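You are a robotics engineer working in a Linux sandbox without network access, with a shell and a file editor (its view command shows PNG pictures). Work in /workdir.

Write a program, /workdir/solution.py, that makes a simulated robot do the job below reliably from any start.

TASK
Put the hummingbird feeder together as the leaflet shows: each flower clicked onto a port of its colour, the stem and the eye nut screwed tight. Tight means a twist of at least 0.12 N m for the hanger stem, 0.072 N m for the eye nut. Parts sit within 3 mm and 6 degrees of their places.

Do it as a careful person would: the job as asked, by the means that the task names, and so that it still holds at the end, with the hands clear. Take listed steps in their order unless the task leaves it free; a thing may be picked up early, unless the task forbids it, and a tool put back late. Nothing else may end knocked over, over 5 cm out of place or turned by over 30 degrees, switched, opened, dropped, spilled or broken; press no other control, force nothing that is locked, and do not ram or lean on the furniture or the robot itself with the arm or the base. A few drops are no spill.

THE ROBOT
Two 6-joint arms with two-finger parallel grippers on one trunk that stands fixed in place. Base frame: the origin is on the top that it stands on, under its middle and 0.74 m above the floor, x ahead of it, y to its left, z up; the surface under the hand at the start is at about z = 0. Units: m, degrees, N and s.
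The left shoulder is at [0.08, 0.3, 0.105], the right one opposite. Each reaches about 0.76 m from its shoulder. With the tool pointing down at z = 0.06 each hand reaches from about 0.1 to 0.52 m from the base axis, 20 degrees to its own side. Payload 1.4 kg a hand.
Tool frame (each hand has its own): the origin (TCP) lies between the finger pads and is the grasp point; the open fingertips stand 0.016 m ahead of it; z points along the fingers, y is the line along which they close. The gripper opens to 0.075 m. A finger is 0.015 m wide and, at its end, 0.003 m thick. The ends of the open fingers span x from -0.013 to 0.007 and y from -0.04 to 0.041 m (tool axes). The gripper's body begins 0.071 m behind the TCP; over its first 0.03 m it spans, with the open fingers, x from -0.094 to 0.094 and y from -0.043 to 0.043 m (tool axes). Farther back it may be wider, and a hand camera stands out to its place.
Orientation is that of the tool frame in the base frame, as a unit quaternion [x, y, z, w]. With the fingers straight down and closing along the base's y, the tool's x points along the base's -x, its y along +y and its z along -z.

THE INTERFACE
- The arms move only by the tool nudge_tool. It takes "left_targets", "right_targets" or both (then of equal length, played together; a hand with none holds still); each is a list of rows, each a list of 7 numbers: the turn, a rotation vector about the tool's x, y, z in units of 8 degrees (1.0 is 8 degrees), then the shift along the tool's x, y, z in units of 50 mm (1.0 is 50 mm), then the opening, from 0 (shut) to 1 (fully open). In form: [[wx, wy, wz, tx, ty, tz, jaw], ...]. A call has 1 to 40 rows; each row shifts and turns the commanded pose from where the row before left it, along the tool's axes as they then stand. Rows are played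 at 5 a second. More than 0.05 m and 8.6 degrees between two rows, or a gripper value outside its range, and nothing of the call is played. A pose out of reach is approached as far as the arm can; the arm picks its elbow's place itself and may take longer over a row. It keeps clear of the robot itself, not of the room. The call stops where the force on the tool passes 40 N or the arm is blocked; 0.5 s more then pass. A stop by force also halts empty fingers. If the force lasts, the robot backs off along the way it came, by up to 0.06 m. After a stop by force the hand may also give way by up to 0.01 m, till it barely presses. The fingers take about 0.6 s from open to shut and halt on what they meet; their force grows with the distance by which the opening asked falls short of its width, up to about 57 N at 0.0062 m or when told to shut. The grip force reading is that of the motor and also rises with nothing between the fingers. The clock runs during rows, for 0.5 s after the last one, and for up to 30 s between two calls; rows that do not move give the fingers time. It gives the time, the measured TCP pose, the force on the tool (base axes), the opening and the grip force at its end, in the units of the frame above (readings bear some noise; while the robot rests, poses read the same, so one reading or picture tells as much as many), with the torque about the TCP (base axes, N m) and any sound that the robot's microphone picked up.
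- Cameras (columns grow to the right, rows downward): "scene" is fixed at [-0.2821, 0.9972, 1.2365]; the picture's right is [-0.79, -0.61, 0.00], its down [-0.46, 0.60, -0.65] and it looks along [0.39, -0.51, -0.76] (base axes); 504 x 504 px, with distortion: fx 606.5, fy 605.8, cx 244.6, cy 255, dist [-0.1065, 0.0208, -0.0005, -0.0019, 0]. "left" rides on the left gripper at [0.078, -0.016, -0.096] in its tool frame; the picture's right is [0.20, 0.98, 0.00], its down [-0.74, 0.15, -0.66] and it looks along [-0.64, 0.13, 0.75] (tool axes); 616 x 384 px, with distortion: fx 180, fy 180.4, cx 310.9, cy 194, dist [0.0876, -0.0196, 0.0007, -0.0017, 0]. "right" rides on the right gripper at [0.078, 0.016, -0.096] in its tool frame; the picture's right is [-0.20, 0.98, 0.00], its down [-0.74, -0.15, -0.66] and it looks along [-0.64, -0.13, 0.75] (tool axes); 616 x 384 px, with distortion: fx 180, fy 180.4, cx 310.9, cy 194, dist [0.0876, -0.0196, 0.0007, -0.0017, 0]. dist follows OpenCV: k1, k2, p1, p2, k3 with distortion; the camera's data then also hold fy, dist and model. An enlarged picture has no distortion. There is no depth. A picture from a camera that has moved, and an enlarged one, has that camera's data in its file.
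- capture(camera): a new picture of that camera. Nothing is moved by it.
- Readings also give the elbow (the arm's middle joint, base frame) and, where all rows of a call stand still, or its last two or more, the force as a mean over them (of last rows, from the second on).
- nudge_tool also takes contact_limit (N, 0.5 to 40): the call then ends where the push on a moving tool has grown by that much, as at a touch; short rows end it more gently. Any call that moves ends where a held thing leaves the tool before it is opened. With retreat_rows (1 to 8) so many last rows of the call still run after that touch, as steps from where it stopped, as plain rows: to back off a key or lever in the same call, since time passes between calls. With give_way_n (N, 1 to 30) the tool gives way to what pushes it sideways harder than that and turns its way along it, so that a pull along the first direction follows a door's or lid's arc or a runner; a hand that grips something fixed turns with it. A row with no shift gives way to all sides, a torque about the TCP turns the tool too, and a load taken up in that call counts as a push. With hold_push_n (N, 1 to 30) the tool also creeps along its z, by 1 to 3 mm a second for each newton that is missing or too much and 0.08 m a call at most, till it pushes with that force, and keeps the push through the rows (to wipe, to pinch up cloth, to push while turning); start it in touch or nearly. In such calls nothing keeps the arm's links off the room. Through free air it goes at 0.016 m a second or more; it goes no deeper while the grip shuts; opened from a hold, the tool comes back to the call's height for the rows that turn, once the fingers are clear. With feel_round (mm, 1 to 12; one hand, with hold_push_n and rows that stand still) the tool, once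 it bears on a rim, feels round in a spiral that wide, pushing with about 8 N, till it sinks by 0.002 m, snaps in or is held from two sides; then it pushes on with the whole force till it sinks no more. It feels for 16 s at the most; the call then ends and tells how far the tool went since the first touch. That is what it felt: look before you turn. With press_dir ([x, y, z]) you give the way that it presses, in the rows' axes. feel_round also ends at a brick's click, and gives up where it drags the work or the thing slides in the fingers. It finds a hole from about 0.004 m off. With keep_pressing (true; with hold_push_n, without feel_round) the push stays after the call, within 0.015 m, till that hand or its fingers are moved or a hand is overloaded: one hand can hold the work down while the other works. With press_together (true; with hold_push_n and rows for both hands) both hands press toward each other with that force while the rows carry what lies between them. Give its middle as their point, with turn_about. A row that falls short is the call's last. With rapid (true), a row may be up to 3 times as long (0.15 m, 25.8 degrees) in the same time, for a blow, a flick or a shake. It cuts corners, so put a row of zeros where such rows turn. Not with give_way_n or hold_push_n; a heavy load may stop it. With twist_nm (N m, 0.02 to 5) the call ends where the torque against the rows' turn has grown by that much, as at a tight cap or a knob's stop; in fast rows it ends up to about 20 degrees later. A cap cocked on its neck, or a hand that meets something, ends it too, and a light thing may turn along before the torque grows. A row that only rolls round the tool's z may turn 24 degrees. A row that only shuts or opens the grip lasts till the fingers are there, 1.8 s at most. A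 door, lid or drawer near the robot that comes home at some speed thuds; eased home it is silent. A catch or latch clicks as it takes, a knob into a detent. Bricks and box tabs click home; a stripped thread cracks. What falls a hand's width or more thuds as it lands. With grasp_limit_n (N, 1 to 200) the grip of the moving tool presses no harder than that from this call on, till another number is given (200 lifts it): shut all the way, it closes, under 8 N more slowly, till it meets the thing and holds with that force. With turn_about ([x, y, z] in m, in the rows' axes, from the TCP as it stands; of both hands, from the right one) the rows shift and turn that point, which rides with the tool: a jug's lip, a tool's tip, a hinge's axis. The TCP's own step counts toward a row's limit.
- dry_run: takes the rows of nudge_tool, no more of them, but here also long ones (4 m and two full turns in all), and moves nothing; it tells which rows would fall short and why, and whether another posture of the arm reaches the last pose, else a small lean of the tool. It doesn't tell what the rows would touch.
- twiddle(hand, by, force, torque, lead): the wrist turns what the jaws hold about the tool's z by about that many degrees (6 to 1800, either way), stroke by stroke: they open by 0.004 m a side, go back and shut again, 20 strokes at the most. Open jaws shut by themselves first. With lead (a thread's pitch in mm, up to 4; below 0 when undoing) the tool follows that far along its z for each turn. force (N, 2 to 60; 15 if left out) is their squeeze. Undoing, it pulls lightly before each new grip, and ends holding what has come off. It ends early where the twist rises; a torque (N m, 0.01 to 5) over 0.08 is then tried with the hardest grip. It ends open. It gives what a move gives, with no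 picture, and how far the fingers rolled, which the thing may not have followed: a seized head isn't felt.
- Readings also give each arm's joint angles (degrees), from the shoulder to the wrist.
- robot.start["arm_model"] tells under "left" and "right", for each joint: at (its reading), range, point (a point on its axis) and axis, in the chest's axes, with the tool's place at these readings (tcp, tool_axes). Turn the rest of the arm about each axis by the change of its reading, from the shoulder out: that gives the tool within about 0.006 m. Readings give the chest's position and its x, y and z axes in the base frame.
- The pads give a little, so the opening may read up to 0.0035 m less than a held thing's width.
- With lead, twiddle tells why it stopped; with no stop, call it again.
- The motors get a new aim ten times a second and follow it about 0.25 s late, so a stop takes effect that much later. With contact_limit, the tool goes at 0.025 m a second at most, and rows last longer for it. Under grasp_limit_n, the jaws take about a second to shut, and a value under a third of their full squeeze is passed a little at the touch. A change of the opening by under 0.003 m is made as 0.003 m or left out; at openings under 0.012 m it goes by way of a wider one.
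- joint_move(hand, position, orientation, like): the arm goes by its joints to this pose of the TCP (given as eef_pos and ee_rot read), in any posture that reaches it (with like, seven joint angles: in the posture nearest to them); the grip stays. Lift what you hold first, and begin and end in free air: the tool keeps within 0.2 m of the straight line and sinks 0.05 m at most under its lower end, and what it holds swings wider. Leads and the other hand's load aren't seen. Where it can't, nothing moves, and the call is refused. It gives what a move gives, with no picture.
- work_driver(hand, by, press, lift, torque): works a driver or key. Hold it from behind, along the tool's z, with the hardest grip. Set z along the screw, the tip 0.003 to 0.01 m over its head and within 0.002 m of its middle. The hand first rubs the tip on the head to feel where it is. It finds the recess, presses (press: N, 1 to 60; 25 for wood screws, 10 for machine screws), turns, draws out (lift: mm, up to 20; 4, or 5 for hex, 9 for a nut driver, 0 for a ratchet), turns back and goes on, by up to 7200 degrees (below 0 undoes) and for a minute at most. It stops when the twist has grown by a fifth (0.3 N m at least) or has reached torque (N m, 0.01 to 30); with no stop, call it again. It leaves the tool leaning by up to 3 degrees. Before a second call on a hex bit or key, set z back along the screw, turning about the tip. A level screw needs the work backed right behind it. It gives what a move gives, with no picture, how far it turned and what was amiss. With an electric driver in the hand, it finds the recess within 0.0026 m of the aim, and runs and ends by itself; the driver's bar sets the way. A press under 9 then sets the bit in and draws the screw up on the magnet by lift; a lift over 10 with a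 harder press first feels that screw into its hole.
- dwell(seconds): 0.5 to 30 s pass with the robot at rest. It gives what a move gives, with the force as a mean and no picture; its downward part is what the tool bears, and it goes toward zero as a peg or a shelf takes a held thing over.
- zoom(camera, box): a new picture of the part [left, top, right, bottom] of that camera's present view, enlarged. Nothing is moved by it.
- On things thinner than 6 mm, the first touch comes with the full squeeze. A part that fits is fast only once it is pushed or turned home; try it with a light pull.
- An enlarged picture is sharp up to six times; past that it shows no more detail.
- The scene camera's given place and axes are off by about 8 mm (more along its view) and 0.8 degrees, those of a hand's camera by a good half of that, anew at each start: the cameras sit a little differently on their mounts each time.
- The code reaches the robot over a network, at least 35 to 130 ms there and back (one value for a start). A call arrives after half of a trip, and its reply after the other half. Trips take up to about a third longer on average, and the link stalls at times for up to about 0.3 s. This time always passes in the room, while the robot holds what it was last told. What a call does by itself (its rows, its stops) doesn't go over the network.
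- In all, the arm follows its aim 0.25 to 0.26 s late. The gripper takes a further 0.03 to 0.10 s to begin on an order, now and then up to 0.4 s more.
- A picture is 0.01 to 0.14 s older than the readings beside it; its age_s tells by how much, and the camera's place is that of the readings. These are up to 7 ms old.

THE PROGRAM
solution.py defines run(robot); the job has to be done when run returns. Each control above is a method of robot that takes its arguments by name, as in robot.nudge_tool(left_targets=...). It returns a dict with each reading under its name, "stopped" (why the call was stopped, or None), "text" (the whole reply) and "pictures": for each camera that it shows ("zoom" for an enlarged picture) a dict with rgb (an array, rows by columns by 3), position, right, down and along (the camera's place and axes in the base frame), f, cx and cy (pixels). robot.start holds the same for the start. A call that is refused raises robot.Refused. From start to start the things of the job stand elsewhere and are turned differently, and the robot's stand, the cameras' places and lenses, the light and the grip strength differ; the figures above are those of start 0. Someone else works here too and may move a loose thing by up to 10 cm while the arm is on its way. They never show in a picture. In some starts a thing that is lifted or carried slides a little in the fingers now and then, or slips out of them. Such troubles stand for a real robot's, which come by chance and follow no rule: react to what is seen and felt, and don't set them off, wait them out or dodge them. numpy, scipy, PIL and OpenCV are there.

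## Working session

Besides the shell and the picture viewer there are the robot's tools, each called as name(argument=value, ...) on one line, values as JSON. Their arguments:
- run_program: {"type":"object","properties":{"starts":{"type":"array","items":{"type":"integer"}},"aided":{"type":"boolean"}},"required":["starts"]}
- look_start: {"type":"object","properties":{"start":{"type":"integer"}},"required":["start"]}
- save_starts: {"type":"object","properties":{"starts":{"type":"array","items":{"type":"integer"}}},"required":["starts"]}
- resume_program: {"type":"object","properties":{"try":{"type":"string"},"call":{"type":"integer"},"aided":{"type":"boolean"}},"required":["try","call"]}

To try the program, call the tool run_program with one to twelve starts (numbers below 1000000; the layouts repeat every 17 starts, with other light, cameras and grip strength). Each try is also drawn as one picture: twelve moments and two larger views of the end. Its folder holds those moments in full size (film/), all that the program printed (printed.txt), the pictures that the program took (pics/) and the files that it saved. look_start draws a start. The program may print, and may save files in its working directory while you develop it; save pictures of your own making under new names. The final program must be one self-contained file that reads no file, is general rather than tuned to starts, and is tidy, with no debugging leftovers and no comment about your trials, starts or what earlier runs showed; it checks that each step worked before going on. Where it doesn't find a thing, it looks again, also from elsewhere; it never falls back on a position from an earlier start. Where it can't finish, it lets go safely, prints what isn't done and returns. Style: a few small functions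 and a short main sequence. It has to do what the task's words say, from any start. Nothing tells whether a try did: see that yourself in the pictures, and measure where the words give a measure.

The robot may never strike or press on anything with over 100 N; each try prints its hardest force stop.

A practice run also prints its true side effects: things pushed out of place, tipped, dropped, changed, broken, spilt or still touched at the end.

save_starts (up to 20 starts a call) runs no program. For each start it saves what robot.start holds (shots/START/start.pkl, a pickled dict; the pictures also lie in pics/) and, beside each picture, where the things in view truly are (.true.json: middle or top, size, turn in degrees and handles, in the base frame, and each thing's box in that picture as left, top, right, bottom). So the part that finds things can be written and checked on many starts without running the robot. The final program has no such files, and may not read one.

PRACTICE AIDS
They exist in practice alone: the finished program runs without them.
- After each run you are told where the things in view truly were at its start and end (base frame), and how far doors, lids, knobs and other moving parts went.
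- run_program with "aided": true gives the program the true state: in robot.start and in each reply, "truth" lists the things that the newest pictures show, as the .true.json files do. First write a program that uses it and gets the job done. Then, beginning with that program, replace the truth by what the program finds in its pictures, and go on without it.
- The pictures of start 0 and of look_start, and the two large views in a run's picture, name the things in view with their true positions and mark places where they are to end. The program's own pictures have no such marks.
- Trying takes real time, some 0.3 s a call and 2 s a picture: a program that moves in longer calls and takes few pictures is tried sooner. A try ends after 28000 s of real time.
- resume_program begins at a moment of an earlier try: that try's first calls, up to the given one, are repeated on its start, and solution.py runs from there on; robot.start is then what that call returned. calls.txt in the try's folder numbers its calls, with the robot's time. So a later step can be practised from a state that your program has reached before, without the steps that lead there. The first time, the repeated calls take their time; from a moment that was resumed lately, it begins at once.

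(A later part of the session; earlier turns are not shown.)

```bash
cd /workdir; ls runs; cat runs/003*/printed.txt; ls runs/003*/pics | wc -l; head -5 runs/003*/calls.txt
```

```text
002_start0
003_start0
/workdir/runs/003_start0 2
wall 0.83 [] 0.8 [0.3974, 0.294, 0.1146] [-0.001, 1.0, -0.007, -0.007] [-0.2, 0.4, -0.2] None
time_s: 0.8
left_eef_pos: [0.3974, 0.294, 0.1146]
left_ee_rot: [-0.001, 1.0, -0.007, -0.007]
left_contact_force: [-0.2, 0.4, -0.2]
left_mean force: [0.0, 0.14, -0.42]
left_torque: [0.03, 0.03, -0.01]
left_width: 0.075
left_grasp_force: 0.1
left_joint angles: [0.6, 25.3, 0.0, 76.1, 79.4, 89.2, 0.7]
left_elbow: [0.1931, 0.2991, 0.3442]
right_eef_pos: [0.3976, -0.2947, 0.1222]
right_ee_rot: [0.003, 1.0, 0.006, -0.01]
right_contact_force: [0.4, -0.3, 0.3]
right_mean force: [-0.31, 0.06, 0.07]
right_torque: [0.02, 0.01, 0.0]
right_width: 0.075
right_grasp_force: 0.0
right_joint angles: [0.5, 25.8, 0.0, 73.7, 81.7, 89.3, 0.8]
right_elbow: [0.1951, -0.2991, 0.3429]
left joints allow a turn about the tool's z of: [120.0, -120.0]
chest position: [-0.0, 0.0001, 0.105]
chest axes: [[1.0, 0.0, 0.0], [0.0, 1.0, 0.0], [0.0, 0.0, 1.0]]
wall 0.95 [] 1.6 [0.4017, 0.2936, 0.1517] [-0.001, 1.0, -0.007, 0.011] [-3.6, -0.3, -1.3] None
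wall 1.16 [] 2.9 [0.3965, 0.2939, 0.1528] [-0.001, 1.0, -0.007, 0.0] [-2.6, 0.9, -1.7] None
wall 1.15 [] 3.9 [0.2953, 0.2948, 0.155] [-0.001, 1.0, -0.007, -0.009] [1.7, 0.1, 2.1] None
wall 1.21 [] 5.1 [0.2977, 0.2947, 0.153] [-0.001, 1.0, -0.007, -0.004] [1.6, -1.1, 1.5] None
wall 1.75 [] 5.9 [0.2976, 0.295, 0.153] [-0.002, 1.0, -0.007, -0.004] [1.8, -0.7, 0.4] None
wall 0.88 [] 6.8 [0.2976, 0.2951, 0.153] [-0.002, 1.0, -0.007, -0.004] [-0.3, -1.2, 1.0] None
wall 0.86 [] 7.6 [0.2977, 0.296, 0.153] [-0.003, 1.0, -0.007, -0.005] [-0.6, -0.8, 0.0] None
wall 0.88 [] 8.4 [0.2977, 0.297, 0.1528] [-0.003, 1.0, -0.007, -0.005] [0.5, 0.7, 0.5] None
wall 0.81 [] 9.2 [0.2977, 0.2981, 0.1526] [-0.003, 1.0, -0.007, -0.005] [0.0, -1.0, 0.9] None
wall 0.83 [] 10.1 [0.2977, 0.2982, 0.1526] [-0.003, 1.0, -0.007, -0.005] [-0.5, -1.0, 0.9] None
wall 0.86 [] 10.9 [0.2977, 0.2977, 0.1525] [-0.002, 1.0, -0.007, -0.005] [-0.1, 0.5, 1.3] None
wall 1.69 [] 11.7 [0.2977, 0.297, 0.1526] [-0.001, 1.0, -0.007, -0.005] [1.7, -0.1, 2.2] None
wall 0.85 [] 12.5 [0.2977, 0.297, 0.1526] [-0.001, 1.0, -0.007, -0.005] [0.7, 0.2, 0.8] None
wall 0.87 [] 13.3 [0.2977, 0.2966, 0.1526] [-0.001, 1.0, -0.007, -0.005] [-0.2, 0.2, 1.5] None
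wall 0.88 [] 14.2 [0.2976, 0.296, 0.1527] [-0.001, 1.0, -0.007, -0.005] [-0.2, -0.1, 1.2] None
wall 0.90 [] 15.0 [0.2978, 0.2944, 0.1525] [0.0, 1.0, -0.007, -0.005] [-1.2, 0.5, -0.7] None
wall 0.85 [] 15.8 [0.2976, 0.2931, 0.1525] [0.001, 1.0, -0.007, -0.005] [-1.5, 1.2, 0.2] None
wall 0.84 [] 16.6 [0.2975, 0.293, 0.1525] [0.0, 1.0, -0.007, -0.005] [-0.9, 0.0, 0.7] None
wall 1.65 [] 17.5 [0.2974, 0.293, 0.1525] [0.0, 1.0, -0.007, -0.005] [0.9, 1.2, 1.4] None
wall 0.90 [] 18.3 [0.2971, 0.293, 0.1523] [0.0, 1.0, -0.007, -0.006] [3.0, 0.9, 2.0] None
wall 0.84 [] 19.1 [0.2964, 0.2929, 0.1519] [0.0, 1.0, -0.007, -0.007] [2.6, 1.4, 2.0] None
wall 0.90 [] 19.9 [0.295, 0.293, 0.1502] [0.0, 1.0, -0.007, -0.011] [3.5, 1.4, 1.4] None
wall 0.87 [] 20.8 [0.2949, 0.293, 0.1502] [0.0, 1.0, -0.007, -0.011] [3.4, 0.9, 1.0] None
wall 0.85 [] 21.6 [0.2949, 0.293, 0.1502] [0.0, 1.0, -0.007, -0.011] [1.6, -0.5, 0.3] None
wall 0.89 [] 22.4 [0.295, 0.293, 0.1502] [0.0, 1.0, -0.007, -0.011] [0.5, 1.4, 0.4] None
wall 1.67 [] 23.2 [0.295, 0.293, 0.1502] [0.0, 1.0, -0.007, -0.011] [-1.2, 0.8, -0.3] None
wall 0.90 [] 24.1 [0.2951, 0.293, 0.1502] [0.0, 1.0, -0.007, -0.011] [-1.4, 0.0, -1.5] None
wall 0.88 [] 24.9 [0.2951, 0.2929, 0.1502] [0.0, 1.0, -0.007, -0.011] [-2.3, 1.2, -1.9] None
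wall 0.86 [] 25.7 [0.2952, 0.2929, 0.1503] [0.0, 1.0, -0.007, -0.011] [-2.8, 0.6, -2.1] None
wall 0.93 [] 26.5 [0.2953, 0.2929, 0.1503] [0.0, 1.0, -0.007, -0.01] [-3.9, 0.3, -2.1] None
1.2188687324523926 dict_keys(['stopped', 'text', 'taken', 'pictures'])
0.8602447509765625 dict_keys(['stopped', 'text', '3.14 times; it has an f, cx and cy of its own', 'pictures'])
1.5166780948638916 time_s: 28.4
left_eef_pos: [0.2955, 0.2928, 0.1504]
left_ee_rot: [0.0, 1.0, -0.007, -0.01]
left_contact_force: [-2.5, 0.4, -1.9]
left_mean force: [-3.51, 0.73, -2.18]
left_torque: [0.03, 0.01, -0.04]
left_width: 0.075
left_grasp_force: 0.0
left_joint angles: [1.0, 2.8, 0.0, 96.1, 82.3, 89.2, 1.0]
left_elbow: [0.0931, 0.2991, 0.3691]
right_eef_pos: [0.3976, -0.2948, 0.1222]
right_ee_rot: [0.003, 1.0, 0.006, -0.01]
right_contact_force: [0.5, -0.1, -0.1]
right_mean force: [-0.17, 0.21, -0.04]
right_torque: [0.01, -0.03, 0.01]
right_width: 0.075
right_grasp_force: 0.0
right_joint angles: [0.5, 25.8, 0.0, 73.7, 81.7, 89.3, 0.8]
right_elbow: [0.1951, -0.2991, 0.3429]
chest position: [-0.0, 0.0001, 0.105]
chest axes: [[1.0, 0.0, 0.0], [0.0, 1.0, 0.0], [0.0, 0.0, 1.0]]
1.0906744003295898 left hand would fall short: row 1 (row 1: joint 4 at its end (1 is at the shoulder); short by 0.151 m and 0.0 degrees; no clear posture reaches the last pose from here; it does with the tool turned by [21.0, -21.0, 0.0] degrees about the base axes)
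Traceback (most recent call last):
  File "solution.py", line 22, in run
    t=time.time(); r=robot.joint_move(hand='left',position=[0.2,0.45,0.2],orientation=[0,1,0,0]); print(time.time()-t, r['text'])
                     ~~~~~~~~~~~~~~~~^^^^^^^^^^^^^^^^^^^^^^^^^^^^^^^^^^^^^^^^^^^^^^^^^^^^^^^^^^^
Refused: it found no way there; nothing moved
10
1 0.8 s nudge_tool
2 1.6 s nudge_tool
3 2.9 s nudge_tool
4 3.9 s nudge_tool
5 5.1 s nudge_tool
```

```bash
cd /workdir/dev; cat > kin.py <<'EOF'
import numpy as np
from scipy.spatial.transform import Rotation

# ---------------------------------------------------------------- kinematics
UP = np.array([0.0, 0.0, 1.0])
TOOL_DOWN = np.diag([-1.0, 1.0, -1.0])
WRIST_TO_TCP = np.array([0.044, 0.0, 0.1663])
SIDE = {"left": 1.0, "right": -1.0}
JOINT_LOW = np.radians([-140, -85, -86, -176, -85, -116])
JOINT_HIGH = np.radians([140, 115, 83, -2.5, 85, 116])


def turn(axis, angle):
    return Rotation.from_rotvec(np.asarray(axis, float) * angle).as_matrix()


def rot_x(a):
    c, s = np.cos(a), np.sin(a)
    return np.array([[1, 0, 0], [0, c, -s], [0, s, c]])


def rot_y(a):
    c, s = np.cos(a), np.sin(a)
    return np.array([[c, 0, s], [0, 1, 0], [-s, 0, c]])


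def rot_z(a):
    c, s = np.cos(a), np.sin(a)
    return np.array([[c, -s, 0], [s, c, 0], [0, 0, 1]])


def rotvec(R):
    return Rotation.from_matrix(R).as_rotvec()


def unit(v):
    return np.asarray(v, float) / np.linalg.norm(v)


def pose(R, p):
    T = np.eye(4)
    T[:3, :3], T[:3, 3] = R, p
    return T


def apply(T, points):
    return np.asarray(points) @ T[:3, :3].T + T[:3, 3]


def arm_base(hand):
    return np.array([0.06, 0.3 * SIDE[hand], 0.0])


def forward(hand, q):
    """Tool pose for the joints q (radians from the upright, tool-down posture)."""
    pitch = q[1] + q[2] + q[3]
    wrist = (np.array([0.02, 0, 0.105]) + rot_y(q[1]) @ [0, 0, 0.264]
             + rot_y(q[1] + q[2]) @ [0.245, 0, 0.06] + rot_y(pitch) @ [0, 0, -0.074])
    R = rot_z(q[0]) @ rot_y(pitch) @ rot_x(q[4]) @ rot_z(q[5]) @ TOOL_DOWN
    return pose(R, arm_base(hand) + rot_z(q[0]) @ wrist + R @ WRIST_TO_TCP)


def inverse(hand, T):
    """Joints for a tool pose, or None beyond the arm's length."""
    wrist = T[:3, 3] - T[:3, :3] @ WRIST_TO_TCP - arm_base(hand)
    swing = np.arctan2(wrist[1], wrist[0])
    M = rot_z(-swing) @ T[:3, :3] @ TOOL_DOWN
    pitch, side, roll = np.arctan2(M[0, 2], M[2, 2]), -np.arcsin(np.clip(M[1, 2], -1, 1)), np.arctan2(M[1, 0], M[1, 1])
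    x = np.hypot(wrist[0], wrist[1]) - 0.02 + 0.074 * np.sin(pitch)
    z = wrist[2] - 0.105 + 0.074 * np.cos(pitch)
    upper, fore = 0.264, np.hypot(0.245, 0.06)
    c = (x * x + z * z - upper ** 2 - fore ** 2) / (2 * upper * fore)
    if abs(c) > 1:
        return None
    bend = np.arccos(c)
    shoulder = np.arctan2(x, z) - np.arctan2(fore * np.sin(bend), upper + fore * c)
    elbow = bend - np.arctan2(0.245, 0.06)
    return np.array([swing, shoulder, elbow, pitch - shoulder - elbow, side, roll])


def joint_margin(hand, T):
    """Degrees left to the nearest joint limit (negative when out of reach)."""
    q = inverse(hand, T)
    return -90.0 if q is None else np.degrees(min((q - JOINT_LOW).min(), (JOINT_HIGH - q).min()))


def leaning(hand, p, lean=0.0, roll=0.0, side=0.0):
    """Tool pose at p that leans outward from the arm's base and is rolled, in degrees."""
    d = np.asarray(p) - arm_base(hand)
    R = rot_z(np.arctan2(d[1], d[0])) @ rot_y(-np.radians(lean)) @ rot_x(np.radians(side)) @ rot_z(np.radians(roll)) @ TOOL_DOWN
    return pose(R, p)
EOF
python3 - <<'EOF'
from kin import *
np.set_printoptions(precision=2,suppress=True,linewidth=200)
print(np.degrees(inverse('left',pose(Rotation.from_quat([0,1,-.007,-.01]).as_matrix(),[0.2955, 0.2928, 0.1504]))))
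q=np.array([.3,.2,.1,-.5,.3,1.]);print(inverse('right',forward('right',q)))
print('min lean: rows z, cols r')
rs=np.arange(.12,.66,.04);print('     ',rs)
for roll in (0,90):
  for z in [0.01,.04,.06,.08,.1,.12,.15,.18,.2,.22,.25,.3]:
    o=[]
    for r in rs:
        ok=[l for l in range(-60,90) if joint_margin('left',leaning('left',[.06+r,.3,z],l,roll))>0]
        o.append(f'{min(ok):4d}' if ok else '   -')
    print(roll,'%.2f'%z,' '.join(o))
EOF
```

```text
[-0.99  2.81  6.15 -7.84 -0.82  0.98]
[ 0.3  0.2  0.1 -0.5  0.3  1. ]
min lean: rows z, cols r
      [0.12 0.16 0.2  0.24 0.28 0.32 0.36 0.4  0.44 0.48 0.52 0.56 0.6  0.64]
0 0.01  -60  -58  -48  -40  -33  -26  -20  -13   -5    3   12   21   30   40
0 0.04  -60  -49  -41  -34  -28  -22  -16   -9   -2    5   15   24   32   42
0 0.06  -51  -43  -36  -30  -24  -19  -13   -7    0    7   16   25   34   43
0 0.08  -41  -35  -30  -25  -20  -15  -10   -4    2   10   18   27   36   45
0 0.10  -30  -28  -24  -20  -16  -11   -6   -1    5   12   20   29   38   46
0 0.12  -19  -19  -18  -15  -11   -7   -3    2    8   15   23   31   40   48
0 0.15   -3   -7   -8   -7   -5   -1    2    7   12   19   27   35   43   51
0 0.18   11    4    1    1    2    5    8   12   17   23   31   39   46   55
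0 0.20   18   11    7    6    7    9   12   15   20   26   34   41   49   57
0 0.22   24   17   13   12   12   13   16   19   23   29   37   44   52   60
0 0.25   33   25   21   19   18   19   21   24   29   35   42   49   56   64
0 0.30   44   37   33   30   29   30   31   34   38   44   50   57   64   71
90 0.01  -60  -53  -46  -40  -35  -29  -23  -18  -12   -5    2   11   21   30
90 0.04  -50  -44  -39  -34  -29  -24  -19  -14   -9   -2    5   14   23   32
90 0.06  -41  -37  -33  -29  -25  -21  -16  -12   -6    0    7   15   24   33
90 0.08  -30  -30  -27  -24  -21  -17  -13   -9   -4    2    9   17   26   35
90 0.10  -19  -22  -21  -19  -17  -14  -10   -6   -1    4   11   19   28   37
90 0.12   -8  -14  -15  -14  -12  -10   -7   -3    2    7   13   21   30   38
90 0.15    6   -2   -6   -6   -6   -4   -1    2    6   11   17   25   33   42
90 0.18   20    8    3    1    1    2    4    7   11   15   21   29   37   45
90 0.20    -   14    9    6    6    6    8   10   14   18   24   31   39   47
90 0.22    -   20   14   11   10   10   11   14   17   21   27   34   42   50
90 0.25    -   29   22   18   16   16   17   19   22   26   32   39   46   54
90 0.30    -   44   33   29   26   26   26   28   30   34   40   47   54   62
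```

```bash
cd /workdir/dev; cat > explib.py <<'EOF'
import pickle, time
LOG=[]
def read_pose(r,hand):
    return pose(Rotation.from_quat(r[hand+'_ee_rot']).as_matrix(), r[hand+'_eef_pos'])
def rows_between(A,B,jaw):
    R=A[:3,:3]
    return list(np.degrees(rotvec(R.T@B[:3,:3]))/8)+list(R.T@(B[:3,3]-A[:3,3])/0.05)+[jaw]
def cam_of(hand):
    s=SIDE[hand]
    r=unit([0.2025*s,0.9793,0]); a=np.array([-0.6423,0.1324*s,0.755]); a=unit(a-r*(a@r))
    return pose(np.array([r,np.cross(a,r),a]).T,[0.078,-0.0162*s,-0.0965])
def project(pic,P):
    d=np.asarray(P)-pic['position']; x,y,z=d@pic['right'],d@pic['down'],d@pic['along']
    x,y=x/z,y/z; r2=x*x+y*y
    k=pic.get('dist',[0]*5); g=1+k[0]*r2+k[1]*r2*r2
    return np.array([pic['cx']+pic['f']*x*g,pic['cy']+pic.get('fy',pic['f'])*y*g])
class Arm:
    def __init__(s,robot,hand):
        s.robot,s.hand=robot,hand; s.r=robot.start; s.cmd=read_pose(s.r,hand); s.jaw=s.r[hand+'_width']/0.075
    def note(s,r,tag=''):
        s.r=r; LOG.append(dict(hand=s.hand,tag=tag,cmd=s.cmd.copy(),r={k:v for k,v in r.items() if k not in('pictures','text')})); return r
    def now(s): return read_pose(s.r,s.hand)
    def sync(s,T):
        r=s.robot.joint_move(hand=s.hand,position=list(T[:3,3]),orientation=list(Rotation.from_matrix(T[:3,:3]).as_quat())); s.cmd=T.copy(); return s.note(r,'sync')
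    def path(s,Ts,hold=0,tag='',**kw):
        rows=[];A=s.cmd
        for B in Ts: rows.append(rows_between(A,B,s.jaw));A=B
        rows+=[[0]*6+[s.jaw]]*hold
        for i in range(0,len(rows),40):
            r=s.robot.nudge_tool(**{s.hand+'_targets':[[float(x) for x in w] for w in rows[i:i+40]]},**kw)
        s.cmd=A.copy()
        if r['stopped']: print('STOP',r['stopped'])
        return s.note(r,tag)
    def joints(s,T,hold=1,step=1,**kw):
        q0,q1=inverse(s.hand,s.cmd),inverse(s.hand,T)
        n=1
        while True:
            Ts=[forward(s.hand,q0+(q1-q0)*(i+1)/n) for i in range(n)]
            w=np.array([rows_between(a,b,0) for a,b in zip([s.cmd]+Ts,Ts)])
            if max(np.linalg.norm(w[:,:3],axis=1).max(),np.linalg.norm(w[:,3:],axis=1).max())<0.98*step: break
            n+=1
        return s.path(Ts,hold,**kw)
    def line(s,T,step=0.04,hold=0,**kw):
        A=s.cmd; w=rotvec(T[:3,:3]@A[:3,:3].T); d=T[:3,3]-A[:3,3]
        n=max(1,int(np.ceil(max(np.linalg.norm(d)/step,np.degrees(np.linalg.norm(w))/8))))
        return s.path([pose(turn(w,(i+1)/n)@A[:3,:3],A[:3,3]+d*(i+1)/n) for i in range(n)],hold,**kw)
    def shot(s,tag):
        r=s.robot.capture(camera=s.hand); p=r['pictures'][s.hand]; LOG.append(dict(hand=s.hand,tag=tag,pic=p,r={k:v for k,v in s.r.items() if k not in('pictures','text')},cmd=s.cmd.copy())); return p
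    def zoom(s,tag,c,z):
        w,h=616/z,384/z; x=min(max(c[0]-w/2,0),616-w); y=min(max(c[1]-h/2,0),384-h)
        r=s.robot.zoom(camera=s.hand,box=[x,y,x+w,y+h]); p=r['pictures']['zoom']; LOG.append(dict(hand=s.hand,tag=tag,pic=p,r={k:v for k,v in s.r.items() if k not in('pictures','text')},cmd=s.cmd.copy())); return p
def save(): pickle.dump(LOG,open('log.pkl','wb'))
def view_pose(hand,P,lean,roll,ahead,up_tool=0.0):
    "tool pose with P 'ahead' m along the tool's z and up_tool along x"
    T=leaning(hand,P,lean,roll)
    T[:3,3]-=T[:3,2]*ahead+T[:3,0]*up_tool
    return T
EOF
cat > e1.py <<'EOF'
def run(robot):
    L,R=Arm(robot,'left'),Arm(robot,'right')
    things={}
    for t in robot.start['truth']: things.setdefault(t['name'],[]).append(t)
    print(type(robot.start['truth']), robot.start['truth'][0])
    try:
        for A in (L,R):
            T=A.now(); T=leaning(A.hand,T[:3,3]+[0,0,0.03],12,0); A.sync(T); print(A.r['text'][:300])
        def tour(A,name,views,idx=0):
            t=things[name][idx]; P=np.array(t['centre'])
            for k,(lean,roll,ahead,upt,z) in enumerate(views):
                T=view_pose(A.hand,P,lean,roll,ahead,upt)
                m=joint_margin(A.hand,T)
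                if m<0: print('skip',name,k,m); continue
                if k==0: A.joints(leaning(A.hand,[T[0,3],T[1,3],0.2],25,0) )
                A.joints(T,hold=2)
                p=A.shot(f'{name}/{k}/full')
                A.zoom(f'{name}/{k}/zoom',project(p,P),z)
            T=A.cmd; A.joints(leaning(A.hand,[T[0,3],T[1,3],0.2],25,0))
        tour(R,'feeder cover',[(0,0,.10,0,2),(0,0,.06,0.02,1.7),(0,60,.06,0.02,1.7),(0,-60,.06,0.02,1.7),(25,0,.07,0,2),(10,90,.07,.03,1.7),(10,-90,.07,.03,1.7),(-15,0,.07,0,1.7)])
        tour(R,'ant moat',[(0,0,.05,0.03,3),(25,0,.05,0,3.5),(40,0,.05,0,3.5)])
        tour(R,'white feeding flower',[(0,0,.035,0.03,4),(25,0,.04,0,4.5),(40,0,.04,0,4.5)],idx=[i for i,t in enumerate(things['white feeding flower']) if abs(t['centre'][0]-.39)<.02][0])
        tour(R,'rain guard',[(10,0,.06,0.03,2),(30,0,.06,0,2.5),(45,0,.07,0,2.5)])
        tour(R,'nectar basin',[(10,0,.10,0.03,1.5),(30,0,.09,0,2),(45,0,.11,0,2),(10,70,.10,0.03,1.5),(10,-70,.10,0.03,1.5)])
        R.joints(leaning('right',[.3,-.4,0.2],25,0))
        tour(L,'perch ring',[(5,0,.10,0.03,1.3),(25,0,.08,0,1.5)])
        tour(L,'hanger stem',[(30,0,.10,0.0,2),(45,0,.07,0,2),(45,0,.07,0.02,2)])
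        tour(L,'eye nut',[(0,0,.05,0.03,4),(0,80,.05,0.03,4),(0,-80,.05,0.03,4),(25,0,.05,0,4)])
        tour(L,'nectar basin',[(10,0,.10,0.03,1.5),(30,0,.09,0,2),(10,70,.10,0.03,1.5),(10,-70,.10,0.03,1.5)])
        for j in (1,.6,.35,0):
            L.jaw=j; L.path([L.cmd],hold=3); L.shot(f'jaw/{j}/full'); L.zoom(f'jaw/{j}/zoom',[311,190],3)
    finally:
        save()
EOF
cat kin.py explib.py e1.py > ../solution.py
```

```text
(no output)
```

run_program(starts=[12], aided=true)

```text
start 12: the program ran to its end; ended at 131 s after 138 calls; force stops 0; side effects: none; picture: runs/004_start12/film.png
truly, at the start (base frame, m): nectar basin middle [0.255, -0.001, 0.042], turned -175.0 degrees; perch ring middle [0.317, 0.245, 0.006], turned 171.0 degrees; feeder cover middle [0.259, -0.203, 0.011], turned -173.0 degrees; sealing ring middle [0.272, 0.476, 0.004], turned -14.0 degrees; rain guard middle [0.462, -0.134, 0.014], turned -155.0 degrees; ant moat middle [0.266, -0.405, 0.013], turned -117.0 degrees; yellow feeding flower middle [0.166, -0.403, 0.006], turned 158.0 degrees; white feeding flower middle [0.176, -0.351, 0.006], turned 109.0 degrees; yellow feeding flower middle [0.463, -0.277, 0.006], turned 107.0 degrees; white feeding flower middle [0.536, -0.425, 0.006], turned 153.0 degrees; yellow feeding flower middle [0.571, -0.339, 0.006], turned -66.0 degrees; white feeding flower middle [0.388, -0.333, 0.006], turned -42.0 degrees; hanger stem middle [0.254, 0.432, 0.061], turned -83.0 degrees; eye nut middle [0.172, 0.537, 0.013], turned -134.0 degrees; leaflet middle [0.599, 0.249, 0.133], turned -90.0 degrees
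truly, at the end (base frame, m): nectar basin middle [0.255, -0.001, 0.042], turned -175.0 degrees; perch ring middle [0.317, 0.245, 0.006], turned 171.0 degrees; feeder cover middle [0.259, -0.203, 0.011], turned -173.0 degrees; sealing ring middle [0.272, 0.476, 0.004], turned -14.0 degrees; rain guard middle [0.462, -0.134, 0.014], turned -155.0 degrees; ant moat middle [0.266, -0.405, 0.013], turned -117.0 degrees; yellow feeding flower middle [0.166, -0.403, 0.006], turned 158.0 degrees; white feeding flower middle [0.176, -0.351, 0.006], turned 109.0 degrees; yellow feeding flower middle [0.463, -0.277, 0.006], turned 107.0 degrees; white feeding flower middle [0.536, -0.425, 0.006], turned 153.0 degrees; yellow feeding flower middle [0.571, -0.339, 0.006], turned -66.0 degrees; white feeding flower middle [0.388, -0.333, 0.006], turned -42.0 degrees; hanger stem middle [0.254, 0.432, 0.061], turned -83.0 degrees; eye nut middle [0.172, 0.537, 0.013], turned -134.0 degrees
<class 'list'> {'name': 'nectar basin', 'centre': [0.255, -0.001, 0.042], 'size': [0.166, 0.166, 0.084], 'yaw': -175.0, 'tilt': 0, 'foot_top_z': [0.0, 0.084]}
time_s: 0.9
left_eef_pos: [0.394, 0.2943, 0.1488]
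left_ee_rot: [0.0, 0.995, -0.005, 0.097]
left_contact_force: [1.3, 0.6, 3.3]
left_torque: [-0.02, -0.02, 0.02]
left_width: 0.075
left_grasp_force: 0.0
left_joint angles: [0.7, 13.2, 0.0, 83.5, 72.2, 89.6, 0.8]
left_elbow: [0.14, 0.299, 0.362]
right_e
time_s: 1.9
left_eef_pos: [0.3973, 0.294, 0.148]
left_ee_rot: [0.0, 0.995, -0.005, 0.103]
left_contact_force: [2.1, 0.9, 1.5]
left_torque: [-0.06, 0.09, 0.07]
left_width: 0.075
left_grasp_force: 0.1
left_joint angles: [0.7, 13.2, 0.0, 83.6, 71.2, 89.6, 0.8]
left_elbow: [0.14, 0.299, 0.362]
right_eef
```

```bash
cd /workdir; cat runs/004*/printed.txt
```

```text
<class 'list'> {'name': 'nectar basin', 'centre': [0.255, -0.001, 0.042], 'size': [0.166, 0.166, 0.084], 'yaw': -175.0, 'tilt': 0, 'foot_top_z': [0.0, 0.084]}
time_s: 0.9
left_eef_pos: [0.394, 0.2943, 0.1488]
left_ee_rot: [0.0, 0.995, -0.005, 0.097]
left_contact_force: [1.3, 0.6, 3.3]
left_torque: [-0.02, -0.02, 0.02]
left_width: 0.075
left_grasp_force: 0.0
left_joint angles: [0.7, 13.2, 0.0, 83.5, 72.2, 89.6, 0.8]
left_elbow: [0.14, 0.299, 0.362]
right_e
time_s: 1.9
left_eef_pos: [0.3973, 0.294, 0.148]
left_ee_rot: [0.0, 0.995, -0.005, 0.103]
left_contact_force: [2.1, 0.9, 1.5]
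left_torque: [-0.06, 0.09, 0.07]
left_width: 0.075
left_grasp_force: 0.1
left_joint angles: [0.7, 13.2, 0.0, 83.6, 71.2, 89.6, 0.8]
left_elbow: [0.14, 0.299, 0.362]
right_eef
```

```bash
cd /workdir/dev; cat > viz.py <<'EOF'
import pickle,sys,numpy as np,cv2,glob
def load(n): return pickle.load(open(glob.glob(f'/workdir/runs/{int(n):03d}_*/log.pkl')[0],'rb'))
def sheet(items,path='/tmp/a.png',cols=3,scale=1.0):
    ims=[]
    for tag,im in items:
        im=np.ascontiguousarray(im[...,::-1].copy())
        if scale!=1: im=cv2.resize(im,None,fx=scale,fy=scale,interpolation=cv2.INTER_AREA if scale<1 else cv2.INTER_CUBIC)
        cv2.putText(im,str(tag),(4,14),0,0.45,(255,0,255),1,cv2.LINE_AA); ims.append(im)
    h=max(i.shape[0] for i in ims);w=max(i.shape[1] for i in ims)
    rows=(len(ims)+cols-1)//cols
    W=np.zeros((h*rows,w*cols,3),np.uint8)
    for j,im in enumerate(ims): W[h*(j//cols):h*(j//cols)+im.shape[0],w*(j%cols):w*(j%cols)+im.shape[1]]=im
    cv2.imwrite(path,W)
EOF
python3 - <<'EOF'
from viz import *
L=load(4)
z=[(e['tag'],e['pic']['rgb']) for e in L if 'pic' in e and e['tag'].endswith('zoom')]
print(len(z),[t for t,_ in z])
sheet([z[i] for i in (0,1,2,4,8,9,10,11,12,13,14,15)],'/tmp/a.png')
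sheet([z[i] for i in (16,17,18,19,22,23,24,25,27,28,29,30)],'/tmp/b.png')
EOF
```

```text
39 ['feeder cover/0/zoom', 'feeder cover/1/zoom', 'feeder cover/2/zoom', 'feeder cover/3/zoom', 'feeder cover/4/zoom', 'feeder cover/5/zoom', 'feeder cover/6/zoom', 'feeder cover/7/zoom', 'ant moat/0/zoom', 'ant moat/1/zoom', 'ant moat/2/zoom', 'white feeding flower/0/zoom', 'white feeding flower/1/zoom', 'white feeding flower/2/zoom', 'rain guard/0/zoom', 'rain guard/1/zoom', 'rain guard/2/zoom', 'nectar basin/0/zoom', 'nectar basin/1/zoom', 'nectar basin/2/zoom', 'nectar basin/3/zoom', 'nectar basin/4/zoom', 'perch ring/0/zoom', 'perch ring/1/zoom', 'hanger stem/0/zoom', 'hanger stem/1/zoom', 'hanger stem/2/zoom', 'eye nut/0/zoom', 'eye nut/1/zoom', 'eye nut/2/zoom', 'eye nut/3/zoom', 'nectar basin/0/zoom', 'nectar basin/1/zoom', 'nectar basin/2/zoom', 'nectar basin/3/zoom', 'jaw/1/zoom', 'jaw/0.6/zoom', 'jaw/0.35/zoom', 'jaw/0/zoom']
```

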